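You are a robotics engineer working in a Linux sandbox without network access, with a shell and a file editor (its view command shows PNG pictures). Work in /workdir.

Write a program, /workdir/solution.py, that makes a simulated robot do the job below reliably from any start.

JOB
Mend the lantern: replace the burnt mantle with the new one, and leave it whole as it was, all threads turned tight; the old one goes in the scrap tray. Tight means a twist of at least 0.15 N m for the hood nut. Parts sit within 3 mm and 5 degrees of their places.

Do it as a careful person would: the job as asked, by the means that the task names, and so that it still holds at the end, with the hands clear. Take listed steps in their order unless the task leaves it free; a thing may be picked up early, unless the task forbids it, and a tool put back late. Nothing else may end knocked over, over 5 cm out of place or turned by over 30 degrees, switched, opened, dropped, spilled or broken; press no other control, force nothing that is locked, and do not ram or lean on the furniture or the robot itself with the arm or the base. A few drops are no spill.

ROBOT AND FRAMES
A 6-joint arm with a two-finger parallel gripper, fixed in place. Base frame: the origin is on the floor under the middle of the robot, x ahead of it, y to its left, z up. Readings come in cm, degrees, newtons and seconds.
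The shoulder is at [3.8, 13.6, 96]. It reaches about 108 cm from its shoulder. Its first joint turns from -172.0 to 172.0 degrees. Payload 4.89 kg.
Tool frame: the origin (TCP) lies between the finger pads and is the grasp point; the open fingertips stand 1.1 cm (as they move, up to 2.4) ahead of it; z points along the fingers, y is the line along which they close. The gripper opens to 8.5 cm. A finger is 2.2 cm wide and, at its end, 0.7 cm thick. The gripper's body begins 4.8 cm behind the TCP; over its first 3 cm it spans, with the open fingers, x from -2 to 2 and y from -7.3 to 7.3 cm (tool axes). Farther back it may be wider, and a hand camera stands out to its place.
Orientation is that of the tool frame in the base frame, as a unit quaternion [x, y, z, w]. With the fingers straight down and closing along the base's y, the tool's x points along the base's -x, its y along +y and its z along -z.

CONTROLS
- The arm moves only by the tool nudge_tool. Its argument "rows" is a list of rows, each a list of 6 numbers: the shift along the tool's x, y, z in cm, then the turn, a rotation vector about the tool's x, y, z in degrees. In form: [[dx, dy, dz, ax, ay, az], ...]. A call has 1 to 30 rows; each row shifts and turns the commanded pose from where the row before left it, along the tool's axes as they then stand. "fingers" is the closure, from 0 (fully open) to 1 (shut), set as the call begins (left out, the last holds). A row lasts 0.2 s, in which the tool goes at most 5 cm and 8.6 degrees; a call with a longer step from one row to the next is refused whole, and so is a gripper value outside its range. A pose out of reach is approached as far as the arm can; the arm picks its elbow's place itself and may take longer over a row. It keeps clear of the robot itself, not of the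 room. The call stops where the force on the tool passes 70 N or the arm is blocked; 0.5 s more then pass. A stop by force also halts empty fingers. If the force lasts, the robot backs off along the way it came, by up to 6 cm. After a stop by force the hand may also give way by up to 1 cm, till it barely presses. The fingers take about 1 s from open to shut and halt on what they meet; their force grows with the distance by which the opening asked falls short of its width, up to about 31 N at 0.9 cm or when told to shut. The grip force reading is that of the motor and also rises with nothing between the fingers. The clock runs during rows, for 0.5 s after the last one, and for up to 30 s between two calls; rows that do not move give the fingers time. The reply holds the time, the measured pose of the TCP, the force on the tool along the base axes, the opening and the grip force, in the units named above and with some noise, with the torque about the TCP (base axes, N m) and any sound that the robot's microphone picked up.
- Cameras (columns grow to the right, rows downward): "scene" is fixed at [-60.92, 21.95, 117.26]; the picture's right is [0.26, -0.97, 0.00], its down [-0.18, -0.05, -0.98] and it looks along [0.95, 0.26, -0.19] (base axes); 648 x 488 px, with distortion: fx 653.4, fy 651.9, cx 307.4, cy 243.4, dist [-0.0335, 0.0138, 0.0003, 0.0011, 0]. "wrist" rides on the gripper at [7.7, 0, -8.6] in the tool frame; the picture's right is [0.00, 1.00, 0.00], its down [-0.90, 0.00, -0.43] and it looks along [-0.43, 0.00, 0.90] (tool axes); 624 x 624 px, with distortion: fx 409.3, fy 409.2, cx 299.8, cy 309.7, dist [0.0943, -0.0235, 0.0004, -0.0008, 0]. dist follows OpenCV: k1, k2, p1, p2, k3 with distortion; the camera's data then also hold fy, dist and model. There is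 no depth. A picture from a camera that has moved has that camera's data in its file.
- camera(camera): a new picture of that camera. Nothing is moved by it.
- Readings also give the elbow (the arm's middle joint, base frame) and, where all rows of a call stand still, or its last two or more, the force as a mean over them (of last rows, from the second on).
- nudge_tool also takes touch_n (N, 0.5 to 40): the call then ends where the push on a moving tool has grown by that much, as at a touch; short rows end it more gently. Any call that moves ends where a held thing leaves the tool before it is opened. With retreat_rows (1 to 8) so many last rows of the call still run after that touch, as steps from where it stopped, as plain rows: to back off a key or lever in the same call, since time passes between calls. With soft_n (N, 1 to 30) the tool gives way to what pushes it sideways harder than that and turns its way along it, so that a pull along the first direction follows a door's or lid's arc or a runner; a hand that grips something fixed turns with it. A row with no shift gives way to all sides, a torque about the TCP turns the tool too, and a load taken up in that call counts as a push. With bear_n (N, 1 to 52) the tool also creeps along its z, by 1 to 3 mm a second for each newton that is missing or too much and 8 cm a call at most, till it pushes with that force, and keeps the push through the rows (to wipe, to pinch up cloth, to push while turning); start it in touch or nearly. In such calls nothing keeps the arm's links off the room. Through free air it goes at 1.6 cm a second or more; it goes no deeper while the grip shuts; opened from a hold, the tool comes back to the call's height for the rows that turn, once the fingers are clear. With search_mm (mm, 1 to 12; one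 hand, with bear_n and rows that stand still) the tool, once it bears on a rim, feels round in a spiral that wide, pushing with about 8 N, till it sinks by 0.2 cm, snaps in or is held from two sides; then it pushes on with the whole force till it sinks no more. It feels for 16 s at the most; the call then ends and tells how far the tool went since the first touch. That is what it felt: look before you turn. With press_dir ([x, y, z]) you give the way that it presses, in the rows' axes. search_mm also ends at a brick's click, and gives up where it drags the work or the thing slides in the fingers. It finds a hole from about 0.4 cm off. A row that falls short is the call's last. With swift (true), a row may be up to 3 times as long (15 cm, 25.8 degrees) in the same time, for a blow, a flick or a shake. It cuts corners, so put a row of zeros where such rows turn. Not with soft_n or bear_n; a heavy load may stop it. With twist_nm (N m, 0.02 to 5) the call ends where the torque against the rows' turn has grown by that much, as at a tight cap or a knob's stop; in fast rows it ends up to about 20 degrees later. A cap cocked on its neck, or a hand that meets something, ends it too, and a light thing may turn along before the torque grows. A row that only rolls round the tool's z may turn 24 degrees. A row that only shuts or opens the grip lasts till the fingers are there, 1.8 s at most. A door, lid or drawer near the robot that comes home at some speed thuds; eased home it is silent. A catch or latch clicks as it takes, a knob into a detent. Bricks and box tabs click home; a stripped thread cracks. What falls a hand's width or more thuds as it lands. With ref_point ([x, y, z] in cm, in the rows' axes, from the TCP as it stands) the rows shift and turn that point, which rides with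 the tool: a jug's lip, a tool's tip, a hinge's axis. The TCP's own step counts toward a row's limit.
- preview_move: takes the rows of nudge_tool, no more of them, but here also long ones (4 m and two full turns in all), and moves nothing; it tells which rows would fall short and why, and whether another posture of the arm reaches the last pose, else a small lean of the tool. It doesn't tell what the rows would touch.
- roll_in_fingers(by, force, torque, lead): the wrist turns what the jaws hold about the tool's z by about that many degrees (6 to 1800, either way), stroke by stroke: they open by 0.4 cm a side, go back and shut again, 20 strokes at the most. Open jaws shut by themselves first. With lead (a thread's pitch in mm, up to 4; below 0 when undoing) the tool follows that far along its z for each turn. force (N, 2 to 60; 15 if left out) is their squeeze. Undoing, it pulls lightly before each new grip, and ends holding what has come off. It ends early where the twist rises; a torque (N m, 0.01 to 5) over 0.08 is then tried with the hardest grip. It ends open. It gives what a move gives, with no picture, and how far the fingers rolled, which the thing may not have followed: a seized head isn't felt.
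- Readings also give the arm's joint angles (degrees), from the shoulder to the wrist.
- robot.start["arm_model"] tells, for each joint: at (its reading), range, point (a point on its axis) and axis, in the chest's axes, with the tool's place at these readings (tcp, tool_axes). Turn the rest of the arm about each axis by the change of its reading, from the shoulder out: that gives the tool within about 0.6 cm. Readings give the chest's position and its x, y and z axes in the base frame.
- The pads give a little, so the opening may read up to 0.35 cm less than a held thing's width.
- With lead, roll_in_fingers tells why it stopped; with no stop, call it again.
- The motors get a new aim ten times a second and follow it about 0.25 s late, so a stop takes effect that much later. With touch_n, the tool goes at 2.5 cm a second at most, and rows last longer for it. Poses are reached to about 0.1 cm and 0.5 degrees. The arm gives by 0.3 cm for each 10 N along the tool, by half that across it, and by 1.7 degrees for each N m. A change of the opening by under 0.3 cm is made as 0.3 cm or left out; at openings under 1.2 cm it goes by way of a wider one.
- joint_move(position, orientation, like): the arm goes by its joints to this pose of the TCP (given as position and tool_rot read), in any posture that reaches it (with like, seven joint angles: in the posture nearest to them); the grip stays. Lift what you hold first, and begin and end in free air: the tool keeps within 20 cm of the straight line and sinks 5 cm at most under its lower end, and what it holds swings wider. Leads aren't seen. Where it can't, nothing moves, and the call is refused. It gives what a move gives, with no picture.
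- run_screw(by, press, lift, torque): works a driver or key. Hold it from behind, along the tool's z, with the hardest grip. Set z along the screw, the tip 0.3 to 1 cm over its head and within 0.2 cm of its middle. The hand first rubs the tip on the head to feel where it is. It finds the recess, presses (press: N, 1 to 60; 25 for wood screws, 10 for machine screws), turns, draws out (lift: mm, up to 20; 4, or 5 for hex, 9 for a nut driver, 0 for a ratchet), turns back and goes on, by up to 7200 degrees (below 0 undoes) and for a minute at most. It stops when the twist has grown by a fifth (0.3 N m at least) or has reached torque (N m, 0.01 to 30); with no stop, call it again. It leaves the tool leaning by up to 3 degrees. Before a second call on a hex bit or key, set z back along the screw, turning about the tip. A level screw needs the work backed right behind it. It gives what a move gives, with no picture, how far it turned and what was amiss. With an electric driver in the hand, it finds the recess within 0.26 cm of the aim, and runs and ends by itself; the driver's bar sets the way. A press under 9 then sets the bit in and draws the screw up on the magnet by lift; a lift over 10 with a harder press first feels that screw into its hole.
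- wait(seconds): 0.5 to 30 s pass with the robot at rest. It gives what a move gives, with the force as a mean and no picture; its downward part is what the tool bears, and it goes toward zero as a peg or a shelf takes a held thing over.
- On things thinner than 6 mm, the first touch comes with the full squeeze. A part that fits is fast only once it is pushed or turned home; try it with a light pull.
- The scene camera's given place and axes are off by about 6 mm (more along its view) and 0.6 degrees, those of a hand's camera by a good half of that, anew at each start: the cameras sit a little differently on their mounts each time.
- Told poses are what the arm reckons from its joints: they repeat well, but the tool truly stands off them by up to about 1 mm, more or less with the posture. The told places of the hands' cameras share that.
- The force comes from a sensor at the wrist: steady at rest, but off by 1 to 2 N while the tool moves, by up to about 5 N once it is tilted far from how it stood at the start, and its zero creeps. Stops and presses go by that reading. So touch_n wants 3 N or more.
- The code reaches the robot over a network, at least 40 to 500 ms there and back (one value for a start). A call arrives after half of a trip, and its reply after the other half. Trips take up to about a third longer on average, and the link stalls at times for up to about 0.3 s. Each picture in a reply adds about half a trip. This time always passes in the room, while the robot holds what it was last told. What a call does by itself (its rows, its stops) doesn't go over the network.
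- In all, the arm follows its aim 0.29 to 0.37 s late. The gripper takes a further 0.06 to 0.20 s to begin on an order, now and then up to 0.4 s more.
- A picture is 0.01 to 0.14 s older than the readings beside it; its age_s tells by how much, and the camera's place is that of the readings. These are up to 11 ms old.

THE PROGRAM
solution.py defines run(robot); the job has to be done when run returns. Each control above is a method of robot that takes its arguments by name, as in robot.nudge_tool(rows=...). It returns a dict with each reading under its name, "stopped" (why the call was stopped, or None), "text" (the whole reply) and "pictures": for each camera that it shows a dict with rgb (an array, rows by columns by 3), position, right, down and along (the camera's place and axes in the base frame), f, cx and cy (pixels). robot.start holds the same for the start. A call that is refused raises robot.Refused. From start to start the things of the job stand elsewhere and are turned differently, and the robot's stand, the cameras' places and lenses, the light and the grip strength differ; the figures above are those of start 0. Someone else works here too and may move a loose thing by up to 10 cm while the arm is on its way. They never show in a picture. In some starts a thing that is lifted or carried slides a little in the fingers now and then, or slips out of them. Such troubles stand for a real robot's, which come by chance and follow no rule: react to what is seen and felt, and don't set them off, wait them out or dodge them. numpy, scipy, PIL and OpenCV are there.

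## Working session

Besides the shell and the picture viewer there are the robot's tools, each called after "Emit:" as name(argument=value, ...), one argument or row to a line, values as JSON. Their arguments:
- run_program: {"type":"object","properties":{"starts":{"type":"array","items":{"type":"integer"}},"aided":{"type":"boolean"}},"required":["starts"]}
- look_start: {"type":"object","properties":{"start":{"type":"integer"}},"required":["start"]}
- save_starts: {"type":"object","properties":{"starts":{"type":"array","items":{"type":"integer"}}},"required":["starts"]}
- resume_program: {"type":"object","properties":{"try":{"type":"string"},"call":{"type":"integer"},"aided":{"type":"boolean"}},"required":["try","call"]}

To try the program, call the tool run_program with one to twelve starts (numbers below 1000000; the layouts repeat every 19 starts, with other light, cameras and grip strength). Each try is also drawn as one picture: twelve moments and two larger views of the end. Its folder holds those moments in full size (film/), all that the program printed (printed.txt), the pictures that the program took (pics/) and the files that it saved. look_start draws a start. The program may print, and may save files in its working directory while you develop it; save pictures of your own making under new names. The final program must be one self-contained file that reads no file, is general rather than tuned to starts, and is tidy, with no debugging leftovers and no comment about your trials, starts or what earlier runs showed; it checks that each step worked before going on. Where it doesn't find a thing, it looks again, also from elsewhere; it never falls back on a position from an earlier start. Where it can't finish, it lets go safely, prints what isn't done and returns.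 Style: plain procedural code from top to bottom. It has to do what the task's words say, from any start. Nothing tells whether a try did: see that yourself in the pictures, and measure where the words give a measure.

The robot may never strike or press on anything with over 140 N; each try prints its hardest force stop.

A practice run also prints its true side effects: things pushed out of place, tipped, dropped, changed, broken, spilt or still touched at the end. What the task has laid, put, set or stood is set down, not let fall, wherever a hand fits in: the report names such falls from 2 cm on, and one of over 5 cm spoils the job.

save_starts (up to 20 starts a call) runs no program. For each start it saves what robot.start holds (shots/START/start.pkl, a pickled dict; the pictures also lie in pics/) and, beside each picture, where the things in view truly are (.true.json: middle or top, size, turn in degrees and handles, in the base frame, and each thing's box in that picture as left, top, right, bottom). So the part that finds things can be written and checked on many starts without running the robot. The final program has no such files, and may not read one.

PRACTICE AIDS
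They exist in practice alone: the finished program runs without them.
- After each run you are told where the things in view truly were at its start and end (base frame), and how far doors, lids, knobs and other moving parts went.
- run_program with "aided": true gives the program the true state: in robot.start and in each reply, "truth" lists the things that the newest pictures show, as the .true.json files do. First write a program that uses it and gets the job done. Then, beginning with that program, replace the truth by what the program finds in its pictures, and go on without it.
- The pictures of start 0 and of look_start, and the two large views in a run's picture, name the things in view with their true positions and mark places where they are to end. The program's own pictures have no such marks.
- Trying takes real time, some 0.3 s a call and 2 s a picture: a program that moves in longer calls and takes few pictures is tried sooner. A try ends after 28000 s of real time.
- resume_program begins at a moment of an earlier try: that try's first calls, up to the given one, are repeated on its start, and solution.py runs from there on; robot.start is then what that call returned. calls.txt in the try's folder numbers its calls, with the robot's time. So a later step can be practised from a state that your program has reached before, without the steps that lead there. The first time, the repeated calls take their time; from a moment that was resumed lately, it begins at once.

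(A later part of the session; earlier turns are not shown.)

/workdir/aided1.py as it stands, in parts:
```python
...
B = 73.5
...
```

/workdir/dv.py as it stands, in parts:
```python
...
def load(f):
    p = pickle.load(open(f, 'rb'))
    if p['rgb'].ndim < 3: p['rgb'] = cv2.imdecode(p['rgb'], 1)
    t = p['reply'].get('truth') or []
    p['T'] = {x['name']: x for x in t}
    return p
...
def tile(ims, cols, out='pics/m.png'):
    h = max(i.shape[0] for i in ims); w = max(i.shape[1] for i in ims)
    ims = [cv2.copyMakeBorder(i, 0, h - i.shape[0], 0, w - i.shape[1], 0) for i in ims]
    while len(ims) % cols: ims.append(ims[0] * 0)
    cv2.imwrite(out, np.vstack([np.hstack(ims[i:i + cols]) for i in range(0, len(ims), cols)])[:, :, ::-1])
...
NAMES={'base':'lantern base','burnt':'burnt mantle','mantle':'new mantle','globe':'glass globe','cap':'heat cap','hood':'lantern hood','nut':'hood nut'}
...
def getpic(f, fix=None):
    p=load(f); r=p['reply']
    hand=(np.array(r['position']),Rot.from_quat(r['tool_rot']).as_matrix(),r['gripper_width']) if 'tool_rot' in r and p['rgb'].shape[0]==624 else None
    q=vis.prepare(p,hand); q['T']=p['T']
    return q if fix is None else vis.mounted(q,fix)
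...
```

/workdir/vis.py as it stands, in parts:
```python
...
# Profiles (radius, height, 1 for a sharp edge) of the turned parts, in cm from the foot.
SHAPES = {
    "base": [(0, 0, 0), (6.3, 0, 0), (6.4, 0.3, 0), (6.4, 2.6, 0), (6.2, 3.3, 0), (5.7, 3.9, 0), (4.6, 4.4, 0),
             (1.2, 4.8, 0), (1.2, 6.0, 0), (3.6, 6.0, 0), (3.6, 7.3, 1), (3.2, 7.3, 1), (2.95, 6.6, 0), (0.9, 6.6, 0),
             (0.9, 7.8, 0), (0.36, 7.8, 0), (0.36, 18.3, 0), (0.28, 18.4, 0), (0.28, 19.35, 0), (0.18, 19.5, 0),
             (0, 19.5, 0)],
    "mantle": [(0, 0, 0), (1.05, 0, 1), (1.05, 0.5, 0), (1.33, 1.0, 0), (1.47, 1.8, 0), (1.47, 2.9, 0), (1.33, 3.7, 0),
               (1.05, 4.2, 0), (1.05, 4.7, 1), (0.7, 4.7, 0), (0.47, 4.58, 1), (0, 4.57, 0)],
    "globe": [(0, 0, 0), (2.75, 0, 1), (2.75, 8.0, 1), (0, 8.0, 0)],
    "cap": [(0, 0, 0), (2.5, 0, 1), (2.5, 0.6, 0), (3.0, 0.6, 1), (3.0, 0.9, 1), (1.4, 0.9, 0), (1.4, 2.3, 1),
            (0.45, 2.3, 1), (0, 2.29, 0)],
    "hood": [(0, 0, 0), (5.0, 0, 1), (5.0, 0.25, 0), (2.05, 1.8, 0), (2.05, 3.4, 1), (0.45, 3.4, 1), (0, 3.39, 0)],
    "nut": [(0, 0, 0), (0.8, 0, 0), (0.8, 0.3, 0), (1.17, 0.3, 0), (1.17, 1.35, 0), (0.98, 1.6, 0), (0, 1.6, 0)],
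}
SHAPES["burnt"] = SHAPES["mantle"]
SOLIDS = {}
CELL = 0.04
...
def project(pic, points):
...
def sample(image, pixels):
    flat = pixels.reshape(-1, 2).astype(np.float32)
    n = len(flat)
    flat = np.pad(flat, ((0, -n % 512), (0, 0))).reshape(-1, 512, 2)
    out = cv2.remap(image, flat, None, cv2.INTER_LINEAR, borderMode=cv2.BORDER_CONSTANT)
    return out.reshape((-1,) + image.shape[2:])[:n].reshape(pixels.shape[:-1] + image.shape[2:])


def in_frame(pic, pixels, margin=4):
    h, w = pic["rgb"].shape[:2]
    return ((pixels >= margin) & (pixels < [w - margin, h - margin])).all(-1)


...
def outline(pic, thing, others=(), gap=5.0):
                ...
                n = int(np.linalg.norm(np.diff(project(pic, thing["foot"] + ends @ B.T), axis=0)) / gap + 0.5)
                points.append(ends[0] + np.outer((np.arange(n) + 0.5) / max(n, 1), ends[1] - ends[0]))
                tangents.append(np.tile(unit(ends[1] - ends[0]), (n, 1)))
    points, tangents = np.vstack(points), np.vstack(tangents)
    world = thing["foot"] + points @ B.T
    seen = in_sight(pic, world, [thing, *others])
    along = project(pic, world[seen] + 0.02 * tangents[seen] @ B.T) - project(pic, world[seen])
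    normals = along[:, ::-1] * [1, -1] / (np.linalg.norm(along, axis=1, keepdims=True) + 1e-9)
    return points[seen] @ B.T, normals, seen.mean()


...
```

```bash
cd /workdir && cat aided1.py && cat dv.py && cat t1.py
```

```text
import numpy as np, cv2, pickle
from scipy.spatial.transform import Rotation as Rot

S = {"n": 0, "T": {}}
STILL = [0.0] * 6
STD = ("clock","position","tool_rot","wrist_force","wrist_torque","gripper_width","grasp_force","joint angles","elbow","chest position","chest axes","mean force")

def rot_of(r):
    return Rot.from_quat(r["tool_rot"]).as_matrix()

def down(yaw=0.0, pitch=0.0):
    return Rot.from_euler("ZY", [yaw, -pitch], degrees=True).as_matrix() @ np.diag([-1.0, 1.0, -1.0])

def call(robot, rows, **kw):
    r = robot.nudge_tool(rows=[[float(v) for v in row] for row in rows], **kw)
    for row in rows:
        S["p"] = S["p"] + S["R"] @ np.array(row[:3], float)
        S["R"] = S["R"] @ Rot.from_rotvec(row[3:], degrees=True).as_matrix()
    p, R = np.array(r["position"]), rot_of(r)
    if r["stopped"] or "out of reach" in r["text"]:
        S["p"], S["R"] = p, R
    S["r"] = r
    extra = [l[:150] for l in r["text"].split("\n") if l.split(":")[0] not in STD and not l.startswith("joints allow") and "as much as was asked" not in l and "torque grew" not in l]
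    if extra: print("   !!", r["clock"], r["position"], r["gripper_width"], extra)
    return r

def move(robot, p=None, R=None, step=4.0, **kw):
    p0, R0 = S["p"], S["R"]
    p = p0 if p is None else np.array(p, float)
    R = R0 if R is None else R
    rv = Rot.from_matrix(R0.T @ R).as_rotvec()
    n = int(max(1, np.ceil(np.linalg.norm(p - p0) / step), np.ceil(np.degrees(np.linalg.norm(rv)) / 8.0)))
    rows = [np.r_[(R0 @ Rot.from_rotvec(rv * i / n).as_matrix()).T @ (p - p0) / n, np.degrees(rv) / n] for i in range(n)]
    for k in range(0, n, 30):
        r = call(robot, rows[k:k + 30], **kw)
        if r["stopped"]: break
    return r

def settle(robot):
    for _ in range(3):
        p, R = S["p"], S["R"]
        e = p - S["r"]["position"]
        rv = Rot.from_matrix(rot_of(S["r"]).T @ R).as_rotvec(degrees=True)
        if np.linalg.norm(e[:2]) < 0.06 and abs(e[2]) < 0.1 and np.linalg.norm(rv) < 0.4: break
        call(robot, [np.r_[R.T @ e, rv] * 0.8])
        S["p"], S["R"] = p, R

def jaws(robot, w):
    return call(robot, [STILL], fingers=float(np.clip(1 - w / 8.5, 0, 1)))["gripper_width"]

def roll(robot, a, **kw):
    n = int(np.ceil(abs(a) / 23))
    return call(robot, [[0, 0, 0, 0, 0, a / n]] * n, **kw) if n else S["r"]

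def snap(robot, tag, cam="wrist"):
    r = {**S["r"], **robot.camera(camera=cam)}
    pic = dict(r["pictures"][cam]); pic["reply"] = {k: v for k, v in r.items() if k != "pictures"}
    pic["rgb"] = cv2.imencode(".png", pic["rgb"])[1]
    S["n"] += 1
    pickle.dump(pic, open("%03d_%s.pkl" % (S["n"], tag), "wb"))
    see(r)
    return r

def see(r):
    t = r["truth"]
    t = t["things"] if isinstance(t, dict) else t
    S["seen"] = [x["name"] for x in t]
    for x in t:
        if "centre" in x:
            o = S["T"].get(x["name"])
            if o and x["name"] != S.get("held") and np.linalg.norm(np.subtract(o["centre"], x["centre"])) > 0.75:
                print("   ** MOVED", r["clock"], x["name"], o["centre"], "->", x["centre"], "tilt", x["tilt"])
            S["T"][x["name"]] = x

def where(name):
    return np.array(S["T"][name]["centre"])

def inhand(robot, name, tag):
    r = snap(robot, tag)
    x = S["T"][name]
    off = rot_of(r).T @ (where(name) - r["position"])
    o = S.setdefault("off", {}).get(name); S["off"][name] = off
    if x["tilt"] > 1 or (o is not None and not tag.endswith("picked") and np.linalg.norm(o - off) > 0.2): print("  ", tag, r["clock"], "was", o is not None and o.round(2), "off", off.round(2), "tilt", x["tilt"], "w", r["gripper_width"], "" if name in S["seen"] else "UNSEEN")
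    if r["gripper_width"] < PART[name]["w"] - 0.22 or np.linalg.norm(off) > 7:
        print("   ** LOST", tag, name); call(robot, [STILL] * 10); snap(robot, "lost_scene", "scene")
        p = S["p"].copy(); p[2] = 100; move(robot, p); snap(robot, "lost"); print(S["T"][name])
        q = where(name)
        if q[2] > 70 and np.linalg.norm(q[:2] - [6, 0]) < 86:
            move(robot, [q[0], q[1], 99], down(70), fingers=0); snap(robot, "lost"); move(robot, [q[0], q[1], 99], down(160)); snap(robot, "lost"); print(S["T"][name])
        raise RuntimeError("lost")
    return off

PART = {"hood nut": dict(h=1.6, seat=18.5, tcp=2.6, w=2.2, ask=0, open=4.5),
        "lantern hood": dict(h=3.4, seat=15.1, tcp=4.4, w=3.98, ask=0, open=6.5),
        "heat cap": dict(h=2.3, seat=14.0, tcp=3.6, w=2.56, ask=0, open=5.0),
        "glass globe": dict(h=8.0, seat=6.6, tcp=8.45, w=5.81, ask=5.3, open=8.5),
        "new mantle": dict(h=4.7, seat=7.8, tcp=6.55, w=1.91, ask=1.4, open=4.5),
        "burnt mantle": dict(h=4.7, seat=7.8, tcp=6.55, w=2.85, ask=2.4, open=5.5)}
B = 73.5

def touch_down(robot, depth):
    return move(robot, S["p"] - [0, 0, depth], step=0.12, touch_n=4)

def main(robot):
    r = robot.start
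    S["p"], S["R"], S["r"] = np.array(r["position"]), rot_of(r), r
    see(r)
    L = where("hood nut")[:2]
    yaw = 70
    R = down(yaw)
    move(robot, [L[0] - 6, L[1] - 14, 108], R); snap(robot, "over")
    move(robot, [L[0] - 18, L[1] - 10, 106], R); snap(robot, "over")
    for a, z in ((70, 100), (-20, 98), (70, 97), (160, 98)):
        L = where("hood nut")[:2]
        move(robot, [*L, z], down(a)); snap(robot, "cal")
    move(robot, [*L, 97], R, fingers=1.0); jaws(robot, 0)
    r = touch_down(robot, 2.0)
    move(robot, [*L, 97]); jaws(robot, 4.0)
    move(robot, [*L, 94.6], down(67.5)); settle(robot)
    roll(robot, 45 * np.floor((168 - S["r"]["joint angles"][-1]) / 45))
    S["held"] = "hood nut"
    for k in range(12):
        span = 45 * np.floor((168 + S["r"]["joint angles"][-1]) / 45)
        w = jaws(robot, 0)
        roll(robot, -span)
        r0 = call(robot, [[0, 0, -0.1 * span / 360, 0, 0, 0]] + [STILL] * 2)
        if k >= 5:
            r = call(robot, [[0, 0, -0.22, 0, 0, 0]] + [STILL] * 3)
            if 0: print("  pull", k, span, w, r["gripper_width"], r0["mean force"], r["mean force"], round(r["position"][2] - r0["position"][2], 2))
            if r["position"][2] - r0["position"][2] > 0.12: break
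            call(robot, [[0, 0, 0.22, 0, 0, 0]])
        jaws(robot, 3.6); roll(robot, span)
    move(robot, [*L, 96.5], step=0.5, touch_n=5)
    roll(robot, -S["r"]["joint angles"][-1] - 15)
    R = down(yaw)
    obst = [(L, 6.4), (where("new mantle")[:2], 3), (L + [22, -5], 10)]
    spots = {}
    for name, rad in (("hood nut", 1.2), ("lantern hood", 5), ("heat cap", 3), ("glass globe", 3)):
        best = None
        for dx in np.arange(-38, 20, 1.0):
            for dy in np.arange(-11, 11.1, 1.0):
                q = L + [dx, dy]
                if np.linalg.norm(q - [6, 0]) > 82: continue
                c = min(np.linalg.norm(q - o) - ro - rad for o, ro in obst)
                s = min(c, 6.5) - 0.05 * np.hypot(dx, dy)
                if best is None or s > best[0]: best = (s, q)
        spots[name] = best[1]; obst.append((best[1], rad))
    if 0: print({k: (v - L).tolist() for k, v in spots.items()}, where("new mantle")[:2] - L)
    for name in spots:
        P = PART[name]; n = name.split()[-1]
        S["held"] = name
        if name != "hood nut":
            L = where("lantern base")[:2]
            move(robot, [*L, 97], R, fingers=1 - P["open"] / 8.5); snap(robot, n + "_on")
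            L = where("lantern base")[:2]
            move(robot, [*L, B + P["seat"] + P["tcp"]], R, step=1.5); settle(robot)
            jaws(robot, P["ask"]); inhand(robot, name, n + "_gripped")
        move(robot, [*L, 93.8 + P["tcp"]], R, step=2); inhand(robot, name, n + "_lifted")
        move(robot, [*spots[name], 93.8 + P["tcp"]], R)
        move(robot, [*spots[name], B + P["tcp"] + 1.0], R); inhand(robot, name, n + "_carried")
        r = touch_down(robot, 2.0)
        jaws(robot, P["open"])
        move(robot, S["p"] + [0, 0, 6]); snap(robot, n + "_parked"); S["held"] = None
        move(robot, [*spots[name], 97])
    name = "burnt mantle"; S["held"] = name
    move(robot, [*L, 97], R, fingers=0.35); snap(robot, "burnt_on")
    L = where("lantern base")[:2]
    RT = down(60, 33); a = RT[:, 2]; G = np.array([*L, 83.9]) - 1.2 * a
    move(robot, G - 9 * a + [0, 0, 6], RT); move(robot, G - 6 * a); snap(robot, "burnt_near")
    move(robot, G, step=1, touch_n=6); jaws(robot, PART[name]["ask"]); inhand(robot, name, "burnt_gripped")
    move(robot, G + [0, 0, 12.8], step=1.5); inhand(robot, name, "burnt_lifted")
    Q = where("scrap tray"); Q[2] = 76.5; Q = Q - 1.2 * a
    move(robot, [Q[0], Q[1], S["p"][2]]); move(robot, Q + [0, 0, 1]); inhand(robot, name, "burnt_carried")
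    touch_down(robot, 2.0); jaws(robot, 5.5)
    move(robot, S["p"] - 5 * a); move(robot, S["p"] + [0, 0, 16]); snap(robot, "burnt_parked"); S["held"] = None
    for name in ("new mantle", "glass globe", "heat cap", "lantern hood", "hood nut"):
        P = PART[name]; n = name.split()[-1]
        move(robot, [*L, 98], R, fingers=1 - P["open"] / 8.5); snap(robot, n + "_target")
        for _ in range(2):
            q = where(name)[:2]
            move(robot, [*q, 98], R)
            move(robot, [*q, B + P["tcp"] + 6]); snap(robot, n + "_before")
            if np.linalg.norm(where(name)[:2] - q) < 0.5: break
        q = where(name)[:2]
        move(robot, [*q, B + P["tcp"]], step=1.5); settle(robot); S["held"] = name
        jaws(robot, P["ask"]); inhand(robot, name, n + "_picked")
        move(robot, [*q, 93.8 + P["tcp"]]); inhand(robot, name, n + "_raised")
        L = where("lantern base")[:2]
        move(robot, [*L, 93.8 + P["tcp"]]); off = inhand(robot, name, n + "_over")
        L = where("lantern base")[:2]
        move(robot, [*(L - (R @ off)[:2]), 93.8 + P["tcp"]]); settle(robot)
        r = move(robot, S["p"] - [0, 0, 1.6], step=0.15, touch_n=3)
        zs = B + P["seat"] + P["tcp"]
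        if name == "hood nut":
            print("nut at", r["position"], r["wrist_force"]); break
        if r["stopped"]: print("   ** STUCK", name, r["position"], r["wrist_force"]); raise RuntimeError("stuck")
        for _ in range(5):
            r = move(robot, [*S["p"][:2], max(zs + 0.9, 88.45)], step=0.6, touch_n=4)
            if not r["stopped"]: break
            r = call(robot, [STILL] * 3)
            print("   caught", name, r["position"], r["mean force"], L); inhand(robot, name, n + "_caught")
        if name != "new mantle": r = touch_down(robot, 1.5)
        if abs(r["position"][2] - zs - (0.78 if name == "new mantle" else 0)) > 0.2: print("   seated", name, round(r["position"][2] - zs, 2))
        jaws(robot, P["open"]); move(robot, [*L, 97]); snap(robot, n + "_placed"); S["held"] = None
    call(robot, [[0, 0, 0.06, 0, 0, 0]])
    for k in range(14):
        span = 45 * np.floor((168 - S["r"]["joint angles"][-1]) / 45)
        r = roll(robot, span, twist_nm=0.09)
        if r["stopped"]: print("  on", k, span, r["joint angles"][-1], r["wrist_torque"][2], r["wrist_force"], r["gripper_width"], r["stopped"] is not None)
        if r["stopped"]: break
        jaws(robot, 3.6); call(robot, [[0, 0, 0.1 * span / 360, 0, 0, 0]])
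        roll(robot, -45 * np.floor((168 + S["r"]["joint angles"][-1]) / 45)); jaws(robot, 0)
    jaws(robot, 3.6)
    if S["r"]["joint angles"][-1] > 60: roll(robot, -135)
    jaws(robot, 0); call(robot, [[0, 0, 0.1, 0, 0, 0]] * 4)
    ts = []
    for k in range(25):
        r = roll(robot, 3); ts.append(r["wrist_torque"][2])
        if ts[-1] > 0.29: break
    print("tight", ts, r["gripper_width"])
    jaws(robot, 4.5); move(robot, [*L, 100]); snap(robot, "end")

def run(robot):
    try:
        main(robot)
    except RuntimeError as e:
        print("ENDED", e)
import pickle, glob, cv2, numpy as np
def load(f):
    p = pickle.load(open(f, 'rb'))
    if p['rgb'].ndim < 3: p['rgb'] = cv2.imdecode(p['rgb'], 1)
    t = p['reply'].get('truth') or []
    p['T'] = {x['name']: x for x in t}
    return p
def proj(p, X):
    d = np.asarray(X, float) - p['position']
    x, y, z = d @ p['right'], d @ p['down'], d @ p['along']
    x, y = x / z, y / z
    k1, k2, p1, p2, k3 = p['dist']; r2 = x * x + y * y
    g = 1 + k1 * r2 + k2 * r2 * r2
    return np.stack([p['cx'] + p['f'] * (x * g + 2 * p1 * x * y + p2 * (r2 + 2 * x * x)), p['cy'] + p['fy'] * (y * g + p1 * (r2 + 2 * y * y) + 2 * p2 * x * y)], -1)
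def tile(ims, cols, out='pics/m.png'):
    h = max(i.shape[0] for i in ims); w = max(i.shape[1] for i in ims)
    ims = [cv2.copyMakeBorder(i, 0, h - i.shape[0], 0, w - i.shape[1], 0) for i in ims]
    while len(ims) % cols: ims.append(ims[0] * 0)
    cv2.imwrite(out, np.vstack([np.hstack(ims[i:i + cols]) for i in range(0, len(ims), cols)])[:, :, ::-1])
import vis
from scipy.spatial.transform import Rotation as Rot
NAMES={'base':'lantern base','burnt':'burnt mantle','mantle':'new mantle','globe':'glass globe','cap':'heat cap','hood':'lantern hood','nut':'hood nut'}
HT={'base':19.5,'burnt':4.7,'mantle':4.7,'globe':8.0,'cap':2.3,'hood':3.4,'nut':1.6}
def getpic(f, fix=None):
    p=load(f); r=p['reply']
    hand=(np.array(r['position']),Rot.from_quat(r['tool_rot']).as_matrix(),r['gripper_width']) if 'tool_rot' in r and p['rgb'].shape[0]==624 else None
    q=vis.prepare(p,hand); q['T']=p['T']
    return q if fix is None else vis.mounted(q,fix)
def draw(pic, views, sc=2, crop=None):
    im=cv2.resize(pic['rgb'],None,fx=sc,fy=sc,interpolation=cv2.INTER_CUBIC)
    for th,oth in views:
        arms,n,goal,w,sh=vis.match(pic,th,oth,3)
        for u,ww,s in zip(vis.project(pic,th['foot']+arms),w,sh):
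            cv2.circle(im,tuple(np.round((u+0.5)*sc-0.5).astype(int)),1,(255,255,0) if ww>0.4 and abs(s)<1.5 else (255,0,255),-1)
    return im if crop is None else im[int(crop[1]*sc):int(crop[3]*sc),int(crop[0]*sc):int(crop[2]*sc)]
def calib(run):
    pics=[getpic(f) for f in sorted(glob.glob(f'{run}/*_cal.pkl'))]
    L=np.array(pics[0]['T']['hood nut']['centre']); L[2]=73.5
    def scene(v):
        st=vis.stack(L+[v[0],v[1],0],['base','hood','nut'])
        return [(vis.mounted(p,v[2:]),t,[o for o in st if o is not t]) for p in pics for t in st]
    x,s=vis.fit(scene,np.zeros(8),[1,1,.35,.35,.35,.4,.4,.4],(14,10,6,4,2.5,2))
    return x,s,scene
from dv import *
import time
fx={}
for run in sorted(glob.glob('runs/01[23]_*')):
    t=time.time(); x,s,scene=calib(run); print(run,x.round(2),round(s,2),round(time.time()-t,1)); fx[run]=x[2:]
pickle.dump(fx,open('fix.pkl','wb'))
run='runs/013_start13'; x,s,scene=calib(run); v=scene(x)
ims=[draw(v[0][0],[q[1:] for q in v[:3]],2,(150,80,470,420))]
for tag,n in (('mantle_target','base'),('mantle_before','mantle'),('globe_before','globe'),('cap_before','cap'),('nut_before','nut')):
    p=getpic(glob.glob(f'{run}/*_{tag}.pkl')[0],x[2:]); c=np.array(p['T'][NAMES[n]]['centre']); c[2]=73.5
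    y,s=vis.fit(lambda v:[(p,vis.part(n,c+[v[0],v[1],0]),[])],[0,0],[1,1]); print(n,y,s)
    ims.append(draw(p,[(vis.part(n,c+[*y,0]),[])],2 if n=='base' else 3,(150,80,470,420) if n=='base' else (205,180,415,405)))
tile(ims,3)
```

```bash
cd /workdir && ls runs/013_start13 runs/012_start3 shots/3 shots/3/pics; cat runs/013_start13/printed.txt; python3 -c "
import pickle
s=pickle.load(open('shots/3/start.pkl','rb'))
print(s.keys()); print(s['arm_model']); print({k:(v if k!='rgb' else v.shape) for k,v in s['pictures']['scene'].items()})
"; cat shots/3/pics/000_scene.true.json | head -c 3000
```

```text
runs/012_start3:
001_over.pkl
002_over.pkl
003_cal.pkl
004_cal.pkl
005_cal.pkl
006_cal.pkl
007_nut_lifted.pkl
008_nut_carried.pkl
009_nut_parked.pkl
010_hood_on.pkl
011_hood_gripped.pkl
012_hood_lifted.pkl
013_hood_carried.pkl
014_hood_parked.pkl
015_cap_on.pkl
016_cap_gripped.pkl
017_cap_lifted.pkl
018_cap_carried.pkl
019_cap_parked.pkl
020_globe_on.pkl
021_globe_gripped.pkl
022_globe_lifted.pkl
023_globe_carried.pkl
024_globe_parked.pkl
025_burnt_on.pkl
026_burnt_near.pkl
027_burnt_gripped.pkl
028_burnt_lifted.pkl
029_burnt_carried.pkl
030_burnt_parked.pkl
031_mantle_target.pkl
032_mantle_before.pkl
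033_mantle_picked.pkl
034_mantle_raised.pkl
035_mantle_over.pkl
036_lost_scene.pkl
037_lost.pkl
calls.txt
film
film.png
pics
printed.txt
solution.py

runs/013_start13:
001_over.pkl
002_over.pkl
003_cal.pkl
004_cal.pkl
005_cal.pkl
006_cal.pkl
007_nut_lifted.pkl
008_nut_carried.pkl
009_nut_parked.pkl
010_hood_on.pkl
011_hood_gripped.pkl
012_hood_lifted.pkl
013_hood_carried.pkl
014_hood_parked.pkl
015_cap_on.pkl
016_cap_gripped.pkl
017_cap_lifted.pkl
018_cap_carried.pkl
019_cap_parked.pkl
020_globe_on.pkl
021_globe_gripped.pkl
022_globe_lifted.pkl
023_globe_carried.pkl
024_globe_parked.pkl
025_burnt_on.pkl
026_burnt_near.pkl
027_burnt_gripped.pkl
028_burnt_lifted.pkl
029_burnt_carried.pkl
030_burnt_parked.pkl
031_mantle_target.pkl
032_mantle_before.pkl
033_mantle_picked.pkl
034_mantle_raised.pkl
035_mantle_over.pkl
036_mantle_placed.pkl
037_globe_target.pkl
038_globe_before.pkl
039_globe_picked.pkl
040_globe_raised.pkl
041_globe_over.pkl
042_globe_placed.pkl
043_cap_target.pkl
044_cap_before.pkl
045_cap_picked.pkl
046_cap_raised.pkl
047_cap_over.pkl
048_cap_placed.pkl
049_hood_target.pkl
050_hood_before.pkl
051_hood_picked.pkl
052_hood_raised.pkl
053_hood_over.pkl
054_hood_placed.pkl
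055_nut_target.pkl
056_nut_before.pkl
057_nut_picked.pkl
058_nut_raised.pkl
059_nut_over.pkl
060_end.pkl
calls.txt
film
film.png
pics
printed.txt
solution.py

shots/3:
pics
start.pkl

shots/3/pics:
000_scene.json
000_scene.png
000_scene.true.json
000_wrist.json
000_wrist.png
000_wrist.true.json
nut at [28.01, 68.51, 95.27] [0.3, 0.4, 1.0]
  on 8 270.0 -0.6 -0.1 [-0.3, 0.2, 0.3] 2.2 True
tight [0.16, 0.18, 0.19, 0.22, 0.26, 0.29, 0.32] 2.24
dict_keys(['stopped', 'text', 'clock', 'position', 'tool_rot', 'wrist_force', 'wrist_torque', 'gripper_width', 'grasp_force', 'joint angles', 'elbow', 'chest position', 'chest axes', 'pictures', 'arm_model'])
{'at': [72.73, 12.66, 0.0, 80.23, 92.82, 90.05, 72.74], 'range': [[-170.0, 170.0], [-95.0, 112.0], [0.0, 0.0], [2.0, 164.0], [-66.0, 273.0], [-170.0, 170.0], [-175.0, 175.0]], 'point': [[6.0, 0.0, 0.0], [-7.18, 4.1, 0.0], [-7.18, 4.1, 0.0], [8.1, 9.1, 41.47], [19.72, 46.49, 39.49], [7.59, 50.26, 39.49], [10.57, 59.79, 29.47]], 'axis': [[0.0, 0.0, 1.0], [-0.9549, 0.2969, 0.0], [0.0, 0.0, 0.0], [-0.9549, 0.2969, 0.0], [0.9549, -0.2969, 0.0], [-0.2969, -0.9549, 0.0013], [0.0005, -0.0015, -1.0]], 'slides': [False, False, False, False, False, False, False], 'tcp': [10.57, 59.77, 15.27], 'tool_axes': [[-1.0, 0.0002, -0.0005], [0.0002, 1.0, -0.0015], [0.0005, -0.0015, -1.0]]}
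{'position': array([-36.9 ,  43.95, 127.21]), 'right': array([ 0.3215, -0.9469,  0.    ]), 'down': array([-0.3614, -0.1227, -0.9243]), 'along': array([ 0.8752,  0.2971, -0.3817]), 'f': 651.8, 'cx': 307.4, 'cy': 243.4, 'fy': 650.3, 'dist': array([-0.0335,  0.0138,  0.0003,  0.0011,  0.    ]), 'model': 'radial', 'age_s': 0.071, 'rgb': (488, 648, 3)}
{"time_s": 0.0, "things": [{"name": "new mantle", "centre": [22.7, 68.8, 75.8], "size": [3.0, 2.9, 4.7], "yaw": -89.0, "tilt": 0, "foot_top_z": [73.5, 78.2], "box": [262, 414, 287, 457]}, {"name": "glass globe", "centre": [43.0, 78.5, 84.1], "size": [5.8, 5.8, 8.0], "yaw": 0.0, "tilt": 0, "foot_top_z": [80.1, 88.1], "box": [242, 278, 282, 323]}, {"name": "lantern hood", "centre": [43.0, 78.5, 90.3], "size": [10.0, 10.0, 3.4], "yaw": 0.0, "tilt": 0, "foot_top_z": [88.6, 92.0], "box": [227, 240, 295, 280]}, {"name": "hood nut", "centre": [43.0, 78.5, 92.8], "size": [2.4, 2.4, 1.6], "yaw": 0.0, "tilt": 0, "foot_top_z": [92.0, 93.6], "box": [252, 231, 269, 246]}, {"name": "burnt mantle", "centre": [43.0, 78.5, 83.6], "size": [3.0, 2.9, 4.7], "yaw": 0.0, "tilt": 0, "foot_top_z": [81.3, 86.0], "box": [251, 280, 272, 313]}, {"name": "scrap", "top": [65.0, 73.5, 73.9], "size": [15.4, 11.4], "yaw": 0.0}]}
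```

```bash
cd /workdir && python3 -c "
from dv import *
ims=[]
for i in range(19):
    s=pickle.load(open(f'shots/{i}/start.pkl','rb'))
    ims.append(cv2.resize(s['pictures']['scene']['rgb'],None,fx=0.62,fy=0.62,interpolation=cv2.INTER_AREA))
tile(ims,5)
"
```

```text
(no output)
```

View /workdir/pics/m.png

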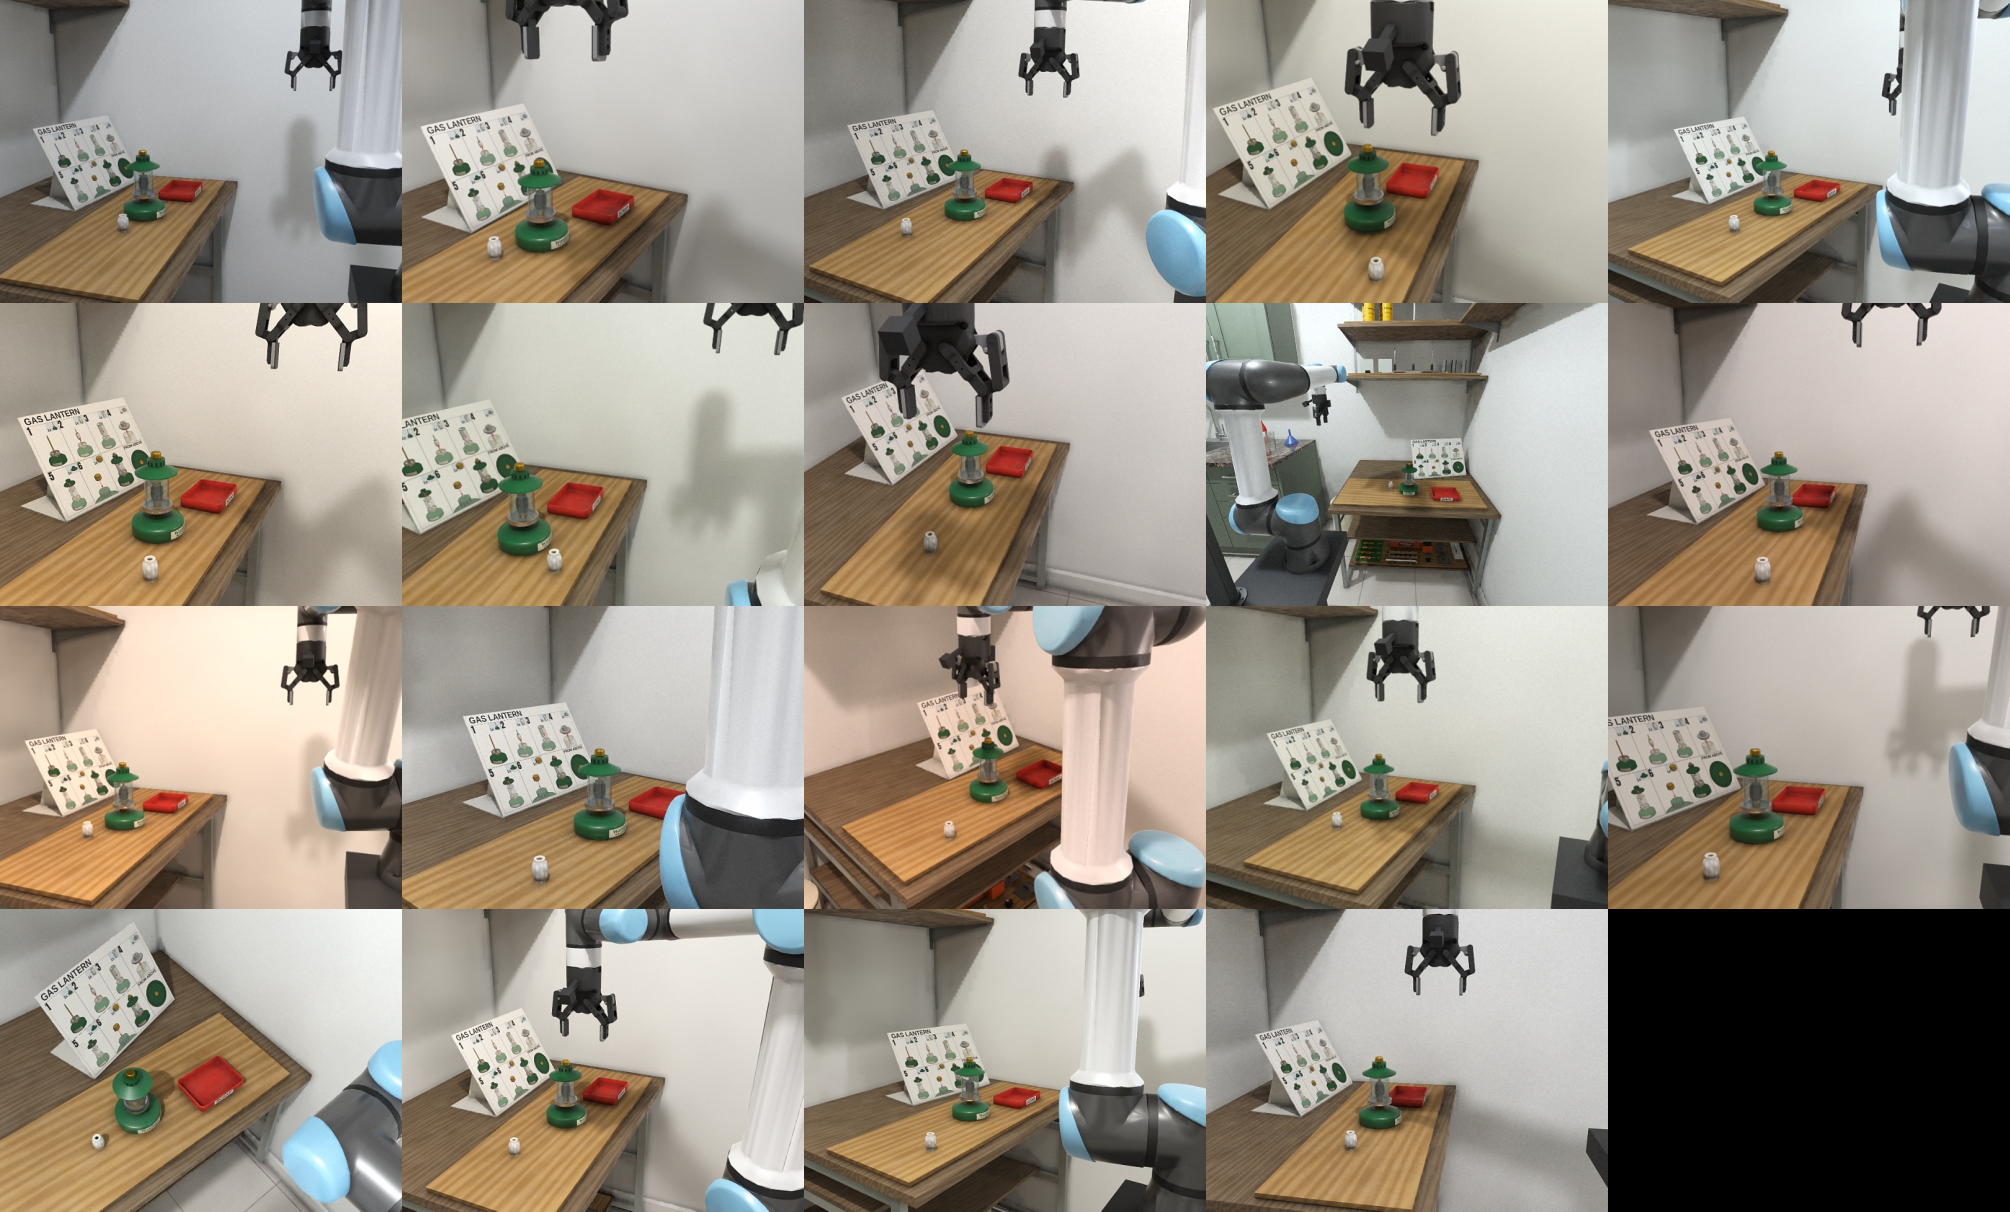

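```bash
cd /workdir && python3 -c "
from dv import *
ims=[]
r='runs/013_start13'
for t in ['001_over','002_over','003_cal','007_nut_lifted','011_hood_gripped','016_cap_gripped','021_globe_gripped','026_burnt_near','031_mantle_target','035_mantle_over','041_globe_over','047_cap_over','053_hood_over','056_nut_before','059_nut_over']:
    ims.append(cv2.resize(load(f'{r}/{t}.pkl')['rgb'],None,fx=0.62,fy=0.62,interpolation=cv2.INTER_AREA))
tile(ims,5)
"
```

```text
(no output)
```

View /workdir/pics/m.png

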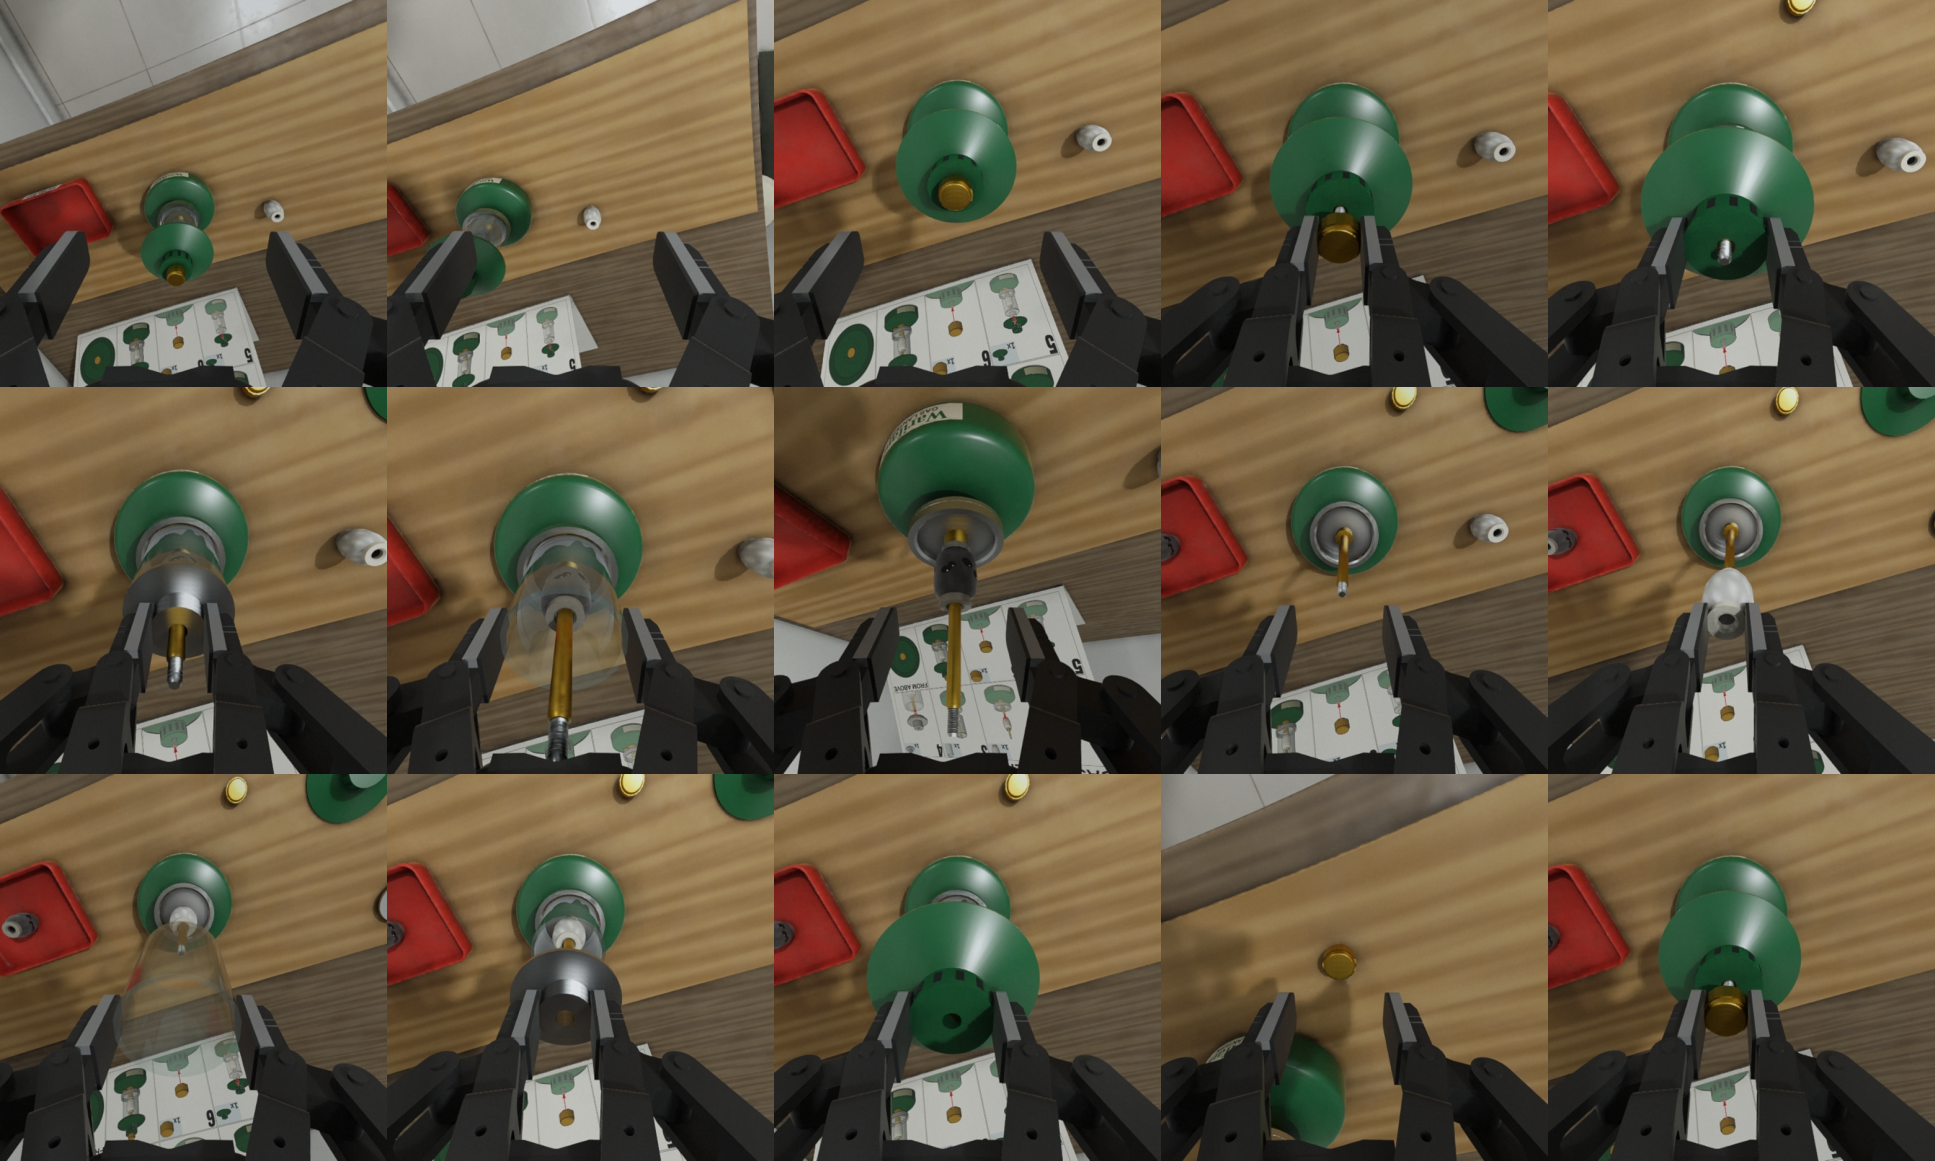

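```bash
cd /workdir && python3 - <<'EOF'
import re
s=open('vis.py').read()
new='''SHAPES = {
    "base": [(0, 0, 0), (6.2, 0.03, 0), (6.28, 0.23, 0), (6.36, 2.68, 0), (6.22, 3.25, 0), (5.65, 3.85, 0),
             (4.6, 4.4, 0), (1.2, 4.8, 0), (1.2, 6.0, 0), (3.52, 6.02, 0), (3.61, 7.31, 1), (3.15, 7.31, 1),
             (2.92, 6.61, 0), (0.86, 6.6, 0), (0.87, 7.79, 0), (0.37, 7.8, 0), (0.39, 18.26, 0), (0.3, 18.4, 0),
             (0.3, 19.36, 0), (0.21, 19.52, 0), (0, 19.51, 0)],
    "mantle": [(0, 0, 0), (0.42, 0.01, 1), (1.05, 0, 1), (1.05, 0.5, 0), (1.38, 0.98, 0), (1.52, 1.78, 0), (1.52, 2.92, 0),
               (1.38, 3.72, 0), (1.05, 4.2, 0), (1.05, 4.7, 1), (0.72, 4.65, 0), (0.42, 4.55, 1), (0, 4.54, 0)],
    "globe": [(0, 0, 0), (2.78, 0, 1), (2.78, 8.0, 1), (0, 8.0, 0)],
    "cap": [(0, 0, 0), (2.49, 0.02, 1), (2.5, 0.6, 0), (2.95, 0.58, 1), (3.0, 0.91, 1), (1.38, 0.9, 0), (1.38, 2.31, 1),
            (0.44, 2.31, 1), (0, 2.3, 0)],
    "hood": [(0, 0.07, 0), (4.97, 0.07, 1), (4.98, 0.28, 0), (2.05, 1.81, 0), (2.06, 3.38, 1), (0.44, 3.42, 1),
             (0, 3.41, 0)],
    "nut": [(0, 0, 0), (0.32, 0, 1), (0.81, 0, 1), (0.8, 0.3, 0), (1.16, 0.28, 0), (1.19, 1.3, 0), (0.97, 1.59, 0), (0, 1.58, 0)],
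}
'''
s=s[:s.index('SHAPES = {')]+new+s[s.index('SHAPES["burnt"]'):]
s=s.replace("return points[seen] @ B.T, normals, seen.mean()","return points[seen] @ B.T, normals, seen.sum() / max(len(seen), 1)")
open('vis.py','w').write(s)
EOF
cat > t2.py <<'EOF'
from dv import *
import json
for i in range(19):
    t={x['name']:x for x in json.load(open(f'shots/{i}/pics/000_scene.true.json'))['things']}
    s=pickle.load(open(f'shots/{i}/start.pkl','rb'))
    print(i,t['hood nut']['centre'],t['new mantle']['centre'],np.round(s['position']),s['chest position'], end=' | ' if i%2==0 else '\n')
print()
fx=pickle.load(open('fix2.pkl','rb'))
np.set_printoptions(precision=2,suppress=True,linewidth=200)
for run in sorted(glob.glob('runs/01[23]_*')):
    p=getpic(glob.glob(f'{run}/*_mantle_target.pkl')[0],fx[run]) if glob.glob(f'{run}/*_mantle_target.pkl') else None
    if p is None: continue
    L=np.array(p['T']['lantern base']['centre']); L[2]=73.5
    def col(p,P): 
        u=vis.project(p,np.atleast_2d(P)); return np.median(vis.sample(p['colour'],u[vis.in_frame(p,u)]),0)
    a=np.linspace(0,6.28,40); ring=np.c_[np.cos(a),np.sin(a),0*a]
    wood=col(p,L+10*ring); out=[('wood',wood)]
    q=getpic(f'{run}/001_over.pkl',fx[run])
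    out.append(('table',col(q,L+np.c_[np.linspace(-30,-12,20),np.full(20,20),np.full(20,-1.5)])))
    out.append(('green',col(p,L+5*ring+[0,0,4.2])))
    out.append(('red',col(q,L+[22,-5,0.4]+2*ring)))
    for n,h,r in (('mantle',2.5,.8),('burnt',2.5,.8),('cap',1,2),('globe',4,1.5),('nut',1,.6)):
        f=glob.glob(f'{run}/*_{n}_parked.pkl')+glob.glob(f'{run}/*_{n}_before.pkl')
        if not f: continue
        q=getpic(f[0],fx[run]); c=np.array(q['T'][NAMES[n]]['centre']); c[2]=73.5+h
        out.append((n,col(q,c+r*ring)))
    print(run[-3:],' '.join(f"{k} {v[0]:.2f},{v[1]:.2f},{v[2]:.0f}" for k,v in out))
EOF
python3 t2.py
```

```text
0 [48.0, 68.5, 92.8] [34.4, 69.2, 75.8] [ 52.  21. 112.] [-0.01, 0.01, 95.99] | 1 [28.0, 73.5, 92.8] [16.2, 77.5, 75.8] [ -2.  46. 119.] [0.01, -0.01, 95.99]
2 [38.0, 73.5, 92.8] [17.3, 79.6, 75.8] [ 33.  46. 112.] [-0.0, 0.01, 96.01] | 3 [43.0, 78.5, 92.8] [22.7, 68.8, 75.8] [ 11.  60. 111.] [-0.01, 0.0, 96.0]
4 [48.0, 73.5, 92.8] [27.4, 72.8, 75.8] [ 41.  27. 109.] [-0.02, 0.0, 96.02] | 5 [43.0, 78.5, 92.8] [25.4, 70.6, 75.8] [ 29.  45. 115.] [-0.03, -0.01, 96.01]
6 [43.0, 63.5, 92.8] [35.1, 52.2, 75.8] [ 43.  20. 120.] [0.01, -0.0, 95.98] | 7 [48.0, 68.5, 92.8] [22.6, 68.6, 75.8] [ -4.  50. 119.] [0.01, -0.0, 95.99]
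8 [43.0, 58.5, 92.8] [31.1, 61.8, 75.8] [ -6.  53. 119.] [-0.0, -0.02, 96.0] | 9 [38.0, 73.5, 92.8] [9.5, 67.7, 75.8] [ 11.  46. 118.] [0.0, -0.01, 95.98]
10 [33.0, 78.5, 92.8] [19.2, 83.1, 75.8] [ 36.  24. 113.] [0.01, -0.0, 95.99] | 11 [43.0, 58.5, 92.8] [17.7, 53.9, 75.8] [ 52.  20. 111.] [-0.01, -0.0, 96.0]
12 [33.0, 68.5, 92.8] [8.2, 58.4, 75.8] [ 15.  54. 113.] [-0.0, 0.0, 96.0] | 13 [28.0, 68.5, 92.8] [12.0, 74.8, 75.8] [ -6.  46. 115.] [0.0, 0.01, 96.0]
14 [33.0, 58.5, 92.8] [11.2, 59.5, 75.8] [ 47.  18. 119.] [0.0, 0.01, 96.0] | 15 [48.0, 63.5, 92.8] [34.5, 61.9, 75.8] [ 58.  15. 110.] [0.01, 0.01, 96.0]
16 [43.0, 63.5, 92.8] [19.6, 67.7, 75.8] [ 20.  47. 110.] [0.02, -0.0, 96.0] | 17 [43.0, 73.5, 92.8] [15.1, 65.4, 75.8] [ 53.  29. 111.] [0.01, 0.0, 95.99]
18 [28.0, 68.5, 92.8] [7.8, 71.4, 75.8] [  4.  49. 114.] [0.01, 0.02, 96.01] | 
rt0 wood 0.18,-0.33,143 table 0.12,-0.16,92 green -0.49,-0.29,85 red 1.08,-0.12,74 mantle -0.01,-0.00,241 burnt 0.02,0.01,86 cap -0.01,0.01,92 globe 0.14,-0.28,143 nut 0.22,-1.06,86
t11 wood 0.24,-0.38,139 table 0.18,-0.21,85 green -0.42,-0.32,79 red 1.14,-0.16,68 mantle 0.03,-0.05,202 burnt 0.08,-0.03,73 cap 0.04,-0.03,94 globe 0.18,-0.33,125 nut 0.28,-1.10,87
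rt3 wood 0.24,-0.41,115 table 0.18,-0.24,87 green -0.42,-0.36,65 red 1.15,-0.19,67 mantle 0.04,-0.06,205 burnt 0.09,-0.05,76 cap 0.04,-0.05,120 globe 0.20,-0.36,103 nut 0.27,-1.16,85
rt8 wood 0.22,-0.39,131 table 0.16,-0.22,91 green -0.45,-0.33,77 red 1.11,-0.16,73 mantle 0.02,-0.05,208 burnt 0.05,-0.03,76 cap 0.04,-0.05,78 globe 0.15,-0.31,108 nut 0.25,-1.11,88
rt1 wood 0.22,-0.39,128 table 0.16,-0.22,89 green -0.45,-0.34,76 red 1.13,-0.17,71 mantle 0.02,-0.05,196 burnt 0.06,-0.04,80 cap 0.03,-0.04,83 globe 0.17,-0.33,114 nut 0.26,-1.13,82
t10 wood 0.21,-0.40,122 table 0.14,-0.24,77 green -0.47,-0.34,71 red 1.11,-0.18,68 mantle -0.00,-0.05,209 burnt 0.05,-0.05,69 cap 0.01,-0.05,83 globe 0.15,-0.33,115 nut 0.24,-1.13,89
t12 wood 0.22,-0.43,140 table 0.16,-0.26,90 green -0.45,-0.37,81 red 1.12,-0.21,71 mantle 0.01,-0.07,214 burnt 0.06,-0.07,78 cap 0.03,-0.08,96 globe 0.16,-0.37,130 nut 0.27,-1.16,87
t13 wood 0.20,-0.39,100 table 0.13,-0.21,67 green -0.47,-0.33,56 red 1.11,-0.16,56 mantle -0.01,-0.04,167 burnt 0.03,-0.03,56 cap -0.00,-0.03,68 globe 0.14,-0.31,99 nut 0.23,-1.12,75
t14 wood 0.17,-0.34,143 table 0.10,-0.17,93 green -0.48,-0.30,83 red 1.08,-0.12,72 mantle -0.02,0.00,200 burnt 0.01,-0.01,81 cap -0.01,-0.01,77 globe 0.11,-0.29,103 nut 0.21,-1.08,77
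rt4 wood 0.27,-0.43,137 table 0.21,-0.27,88 green -0.39,-0.38,78 red 1.17,-0.21,76 mantle 0.06,-0.09,212 burnt 0.11,-0.07,72 cap 0.08,-0.08,87 globe 0.21,-0.37,125 nut 0.30,-1.18,90
rt5 wood 0.21,-0.40,140 table 0.13,-0.16,83 green -0.45,-0.35,80 red 1.12,-0.18,69 mantle 0.01,-0.05,206 burnt 0.06,-0.04,73 cap 0.03,-0.06,73 globe 0.18,-0.35,105 nut 0.26,-1.13,81
rt6 wood 0.21,-0.39,129 table 0.14,-0.23,90 green -0.45,-0.33,74 red 1.11,-0.16,70 mantle 0.00,-0.03,211 burnt 0.05,-0.03,75 cap 0.02,-0.04,87 globe 0.16,-0.32,115 nut 0.25,-1.13,83
rt7 wood 0.23,-0.39,120 table 0.16,-0.23,90 green -0.45,-0.33,68 red 1.12,-0.17,71 mantle 0.02,-0.05,199 burnt 0.06,-0.05,84 cap 0.04,-0.05,73 globe 0.17,-0.34,119 nut 0.27,-1.12,91
rt9 wood 0.25,-0.41,118 table 0.18,-0.23,89 green -0.41,-0.36,65 red 1.15,-0.19,71 mantle 0.05,-0.08,197 burnt 0.09,-0.07,67 cap 0.06,-0.07,79 globe 0.20,-0.36,102 nut 0.29,-1.13,84
```

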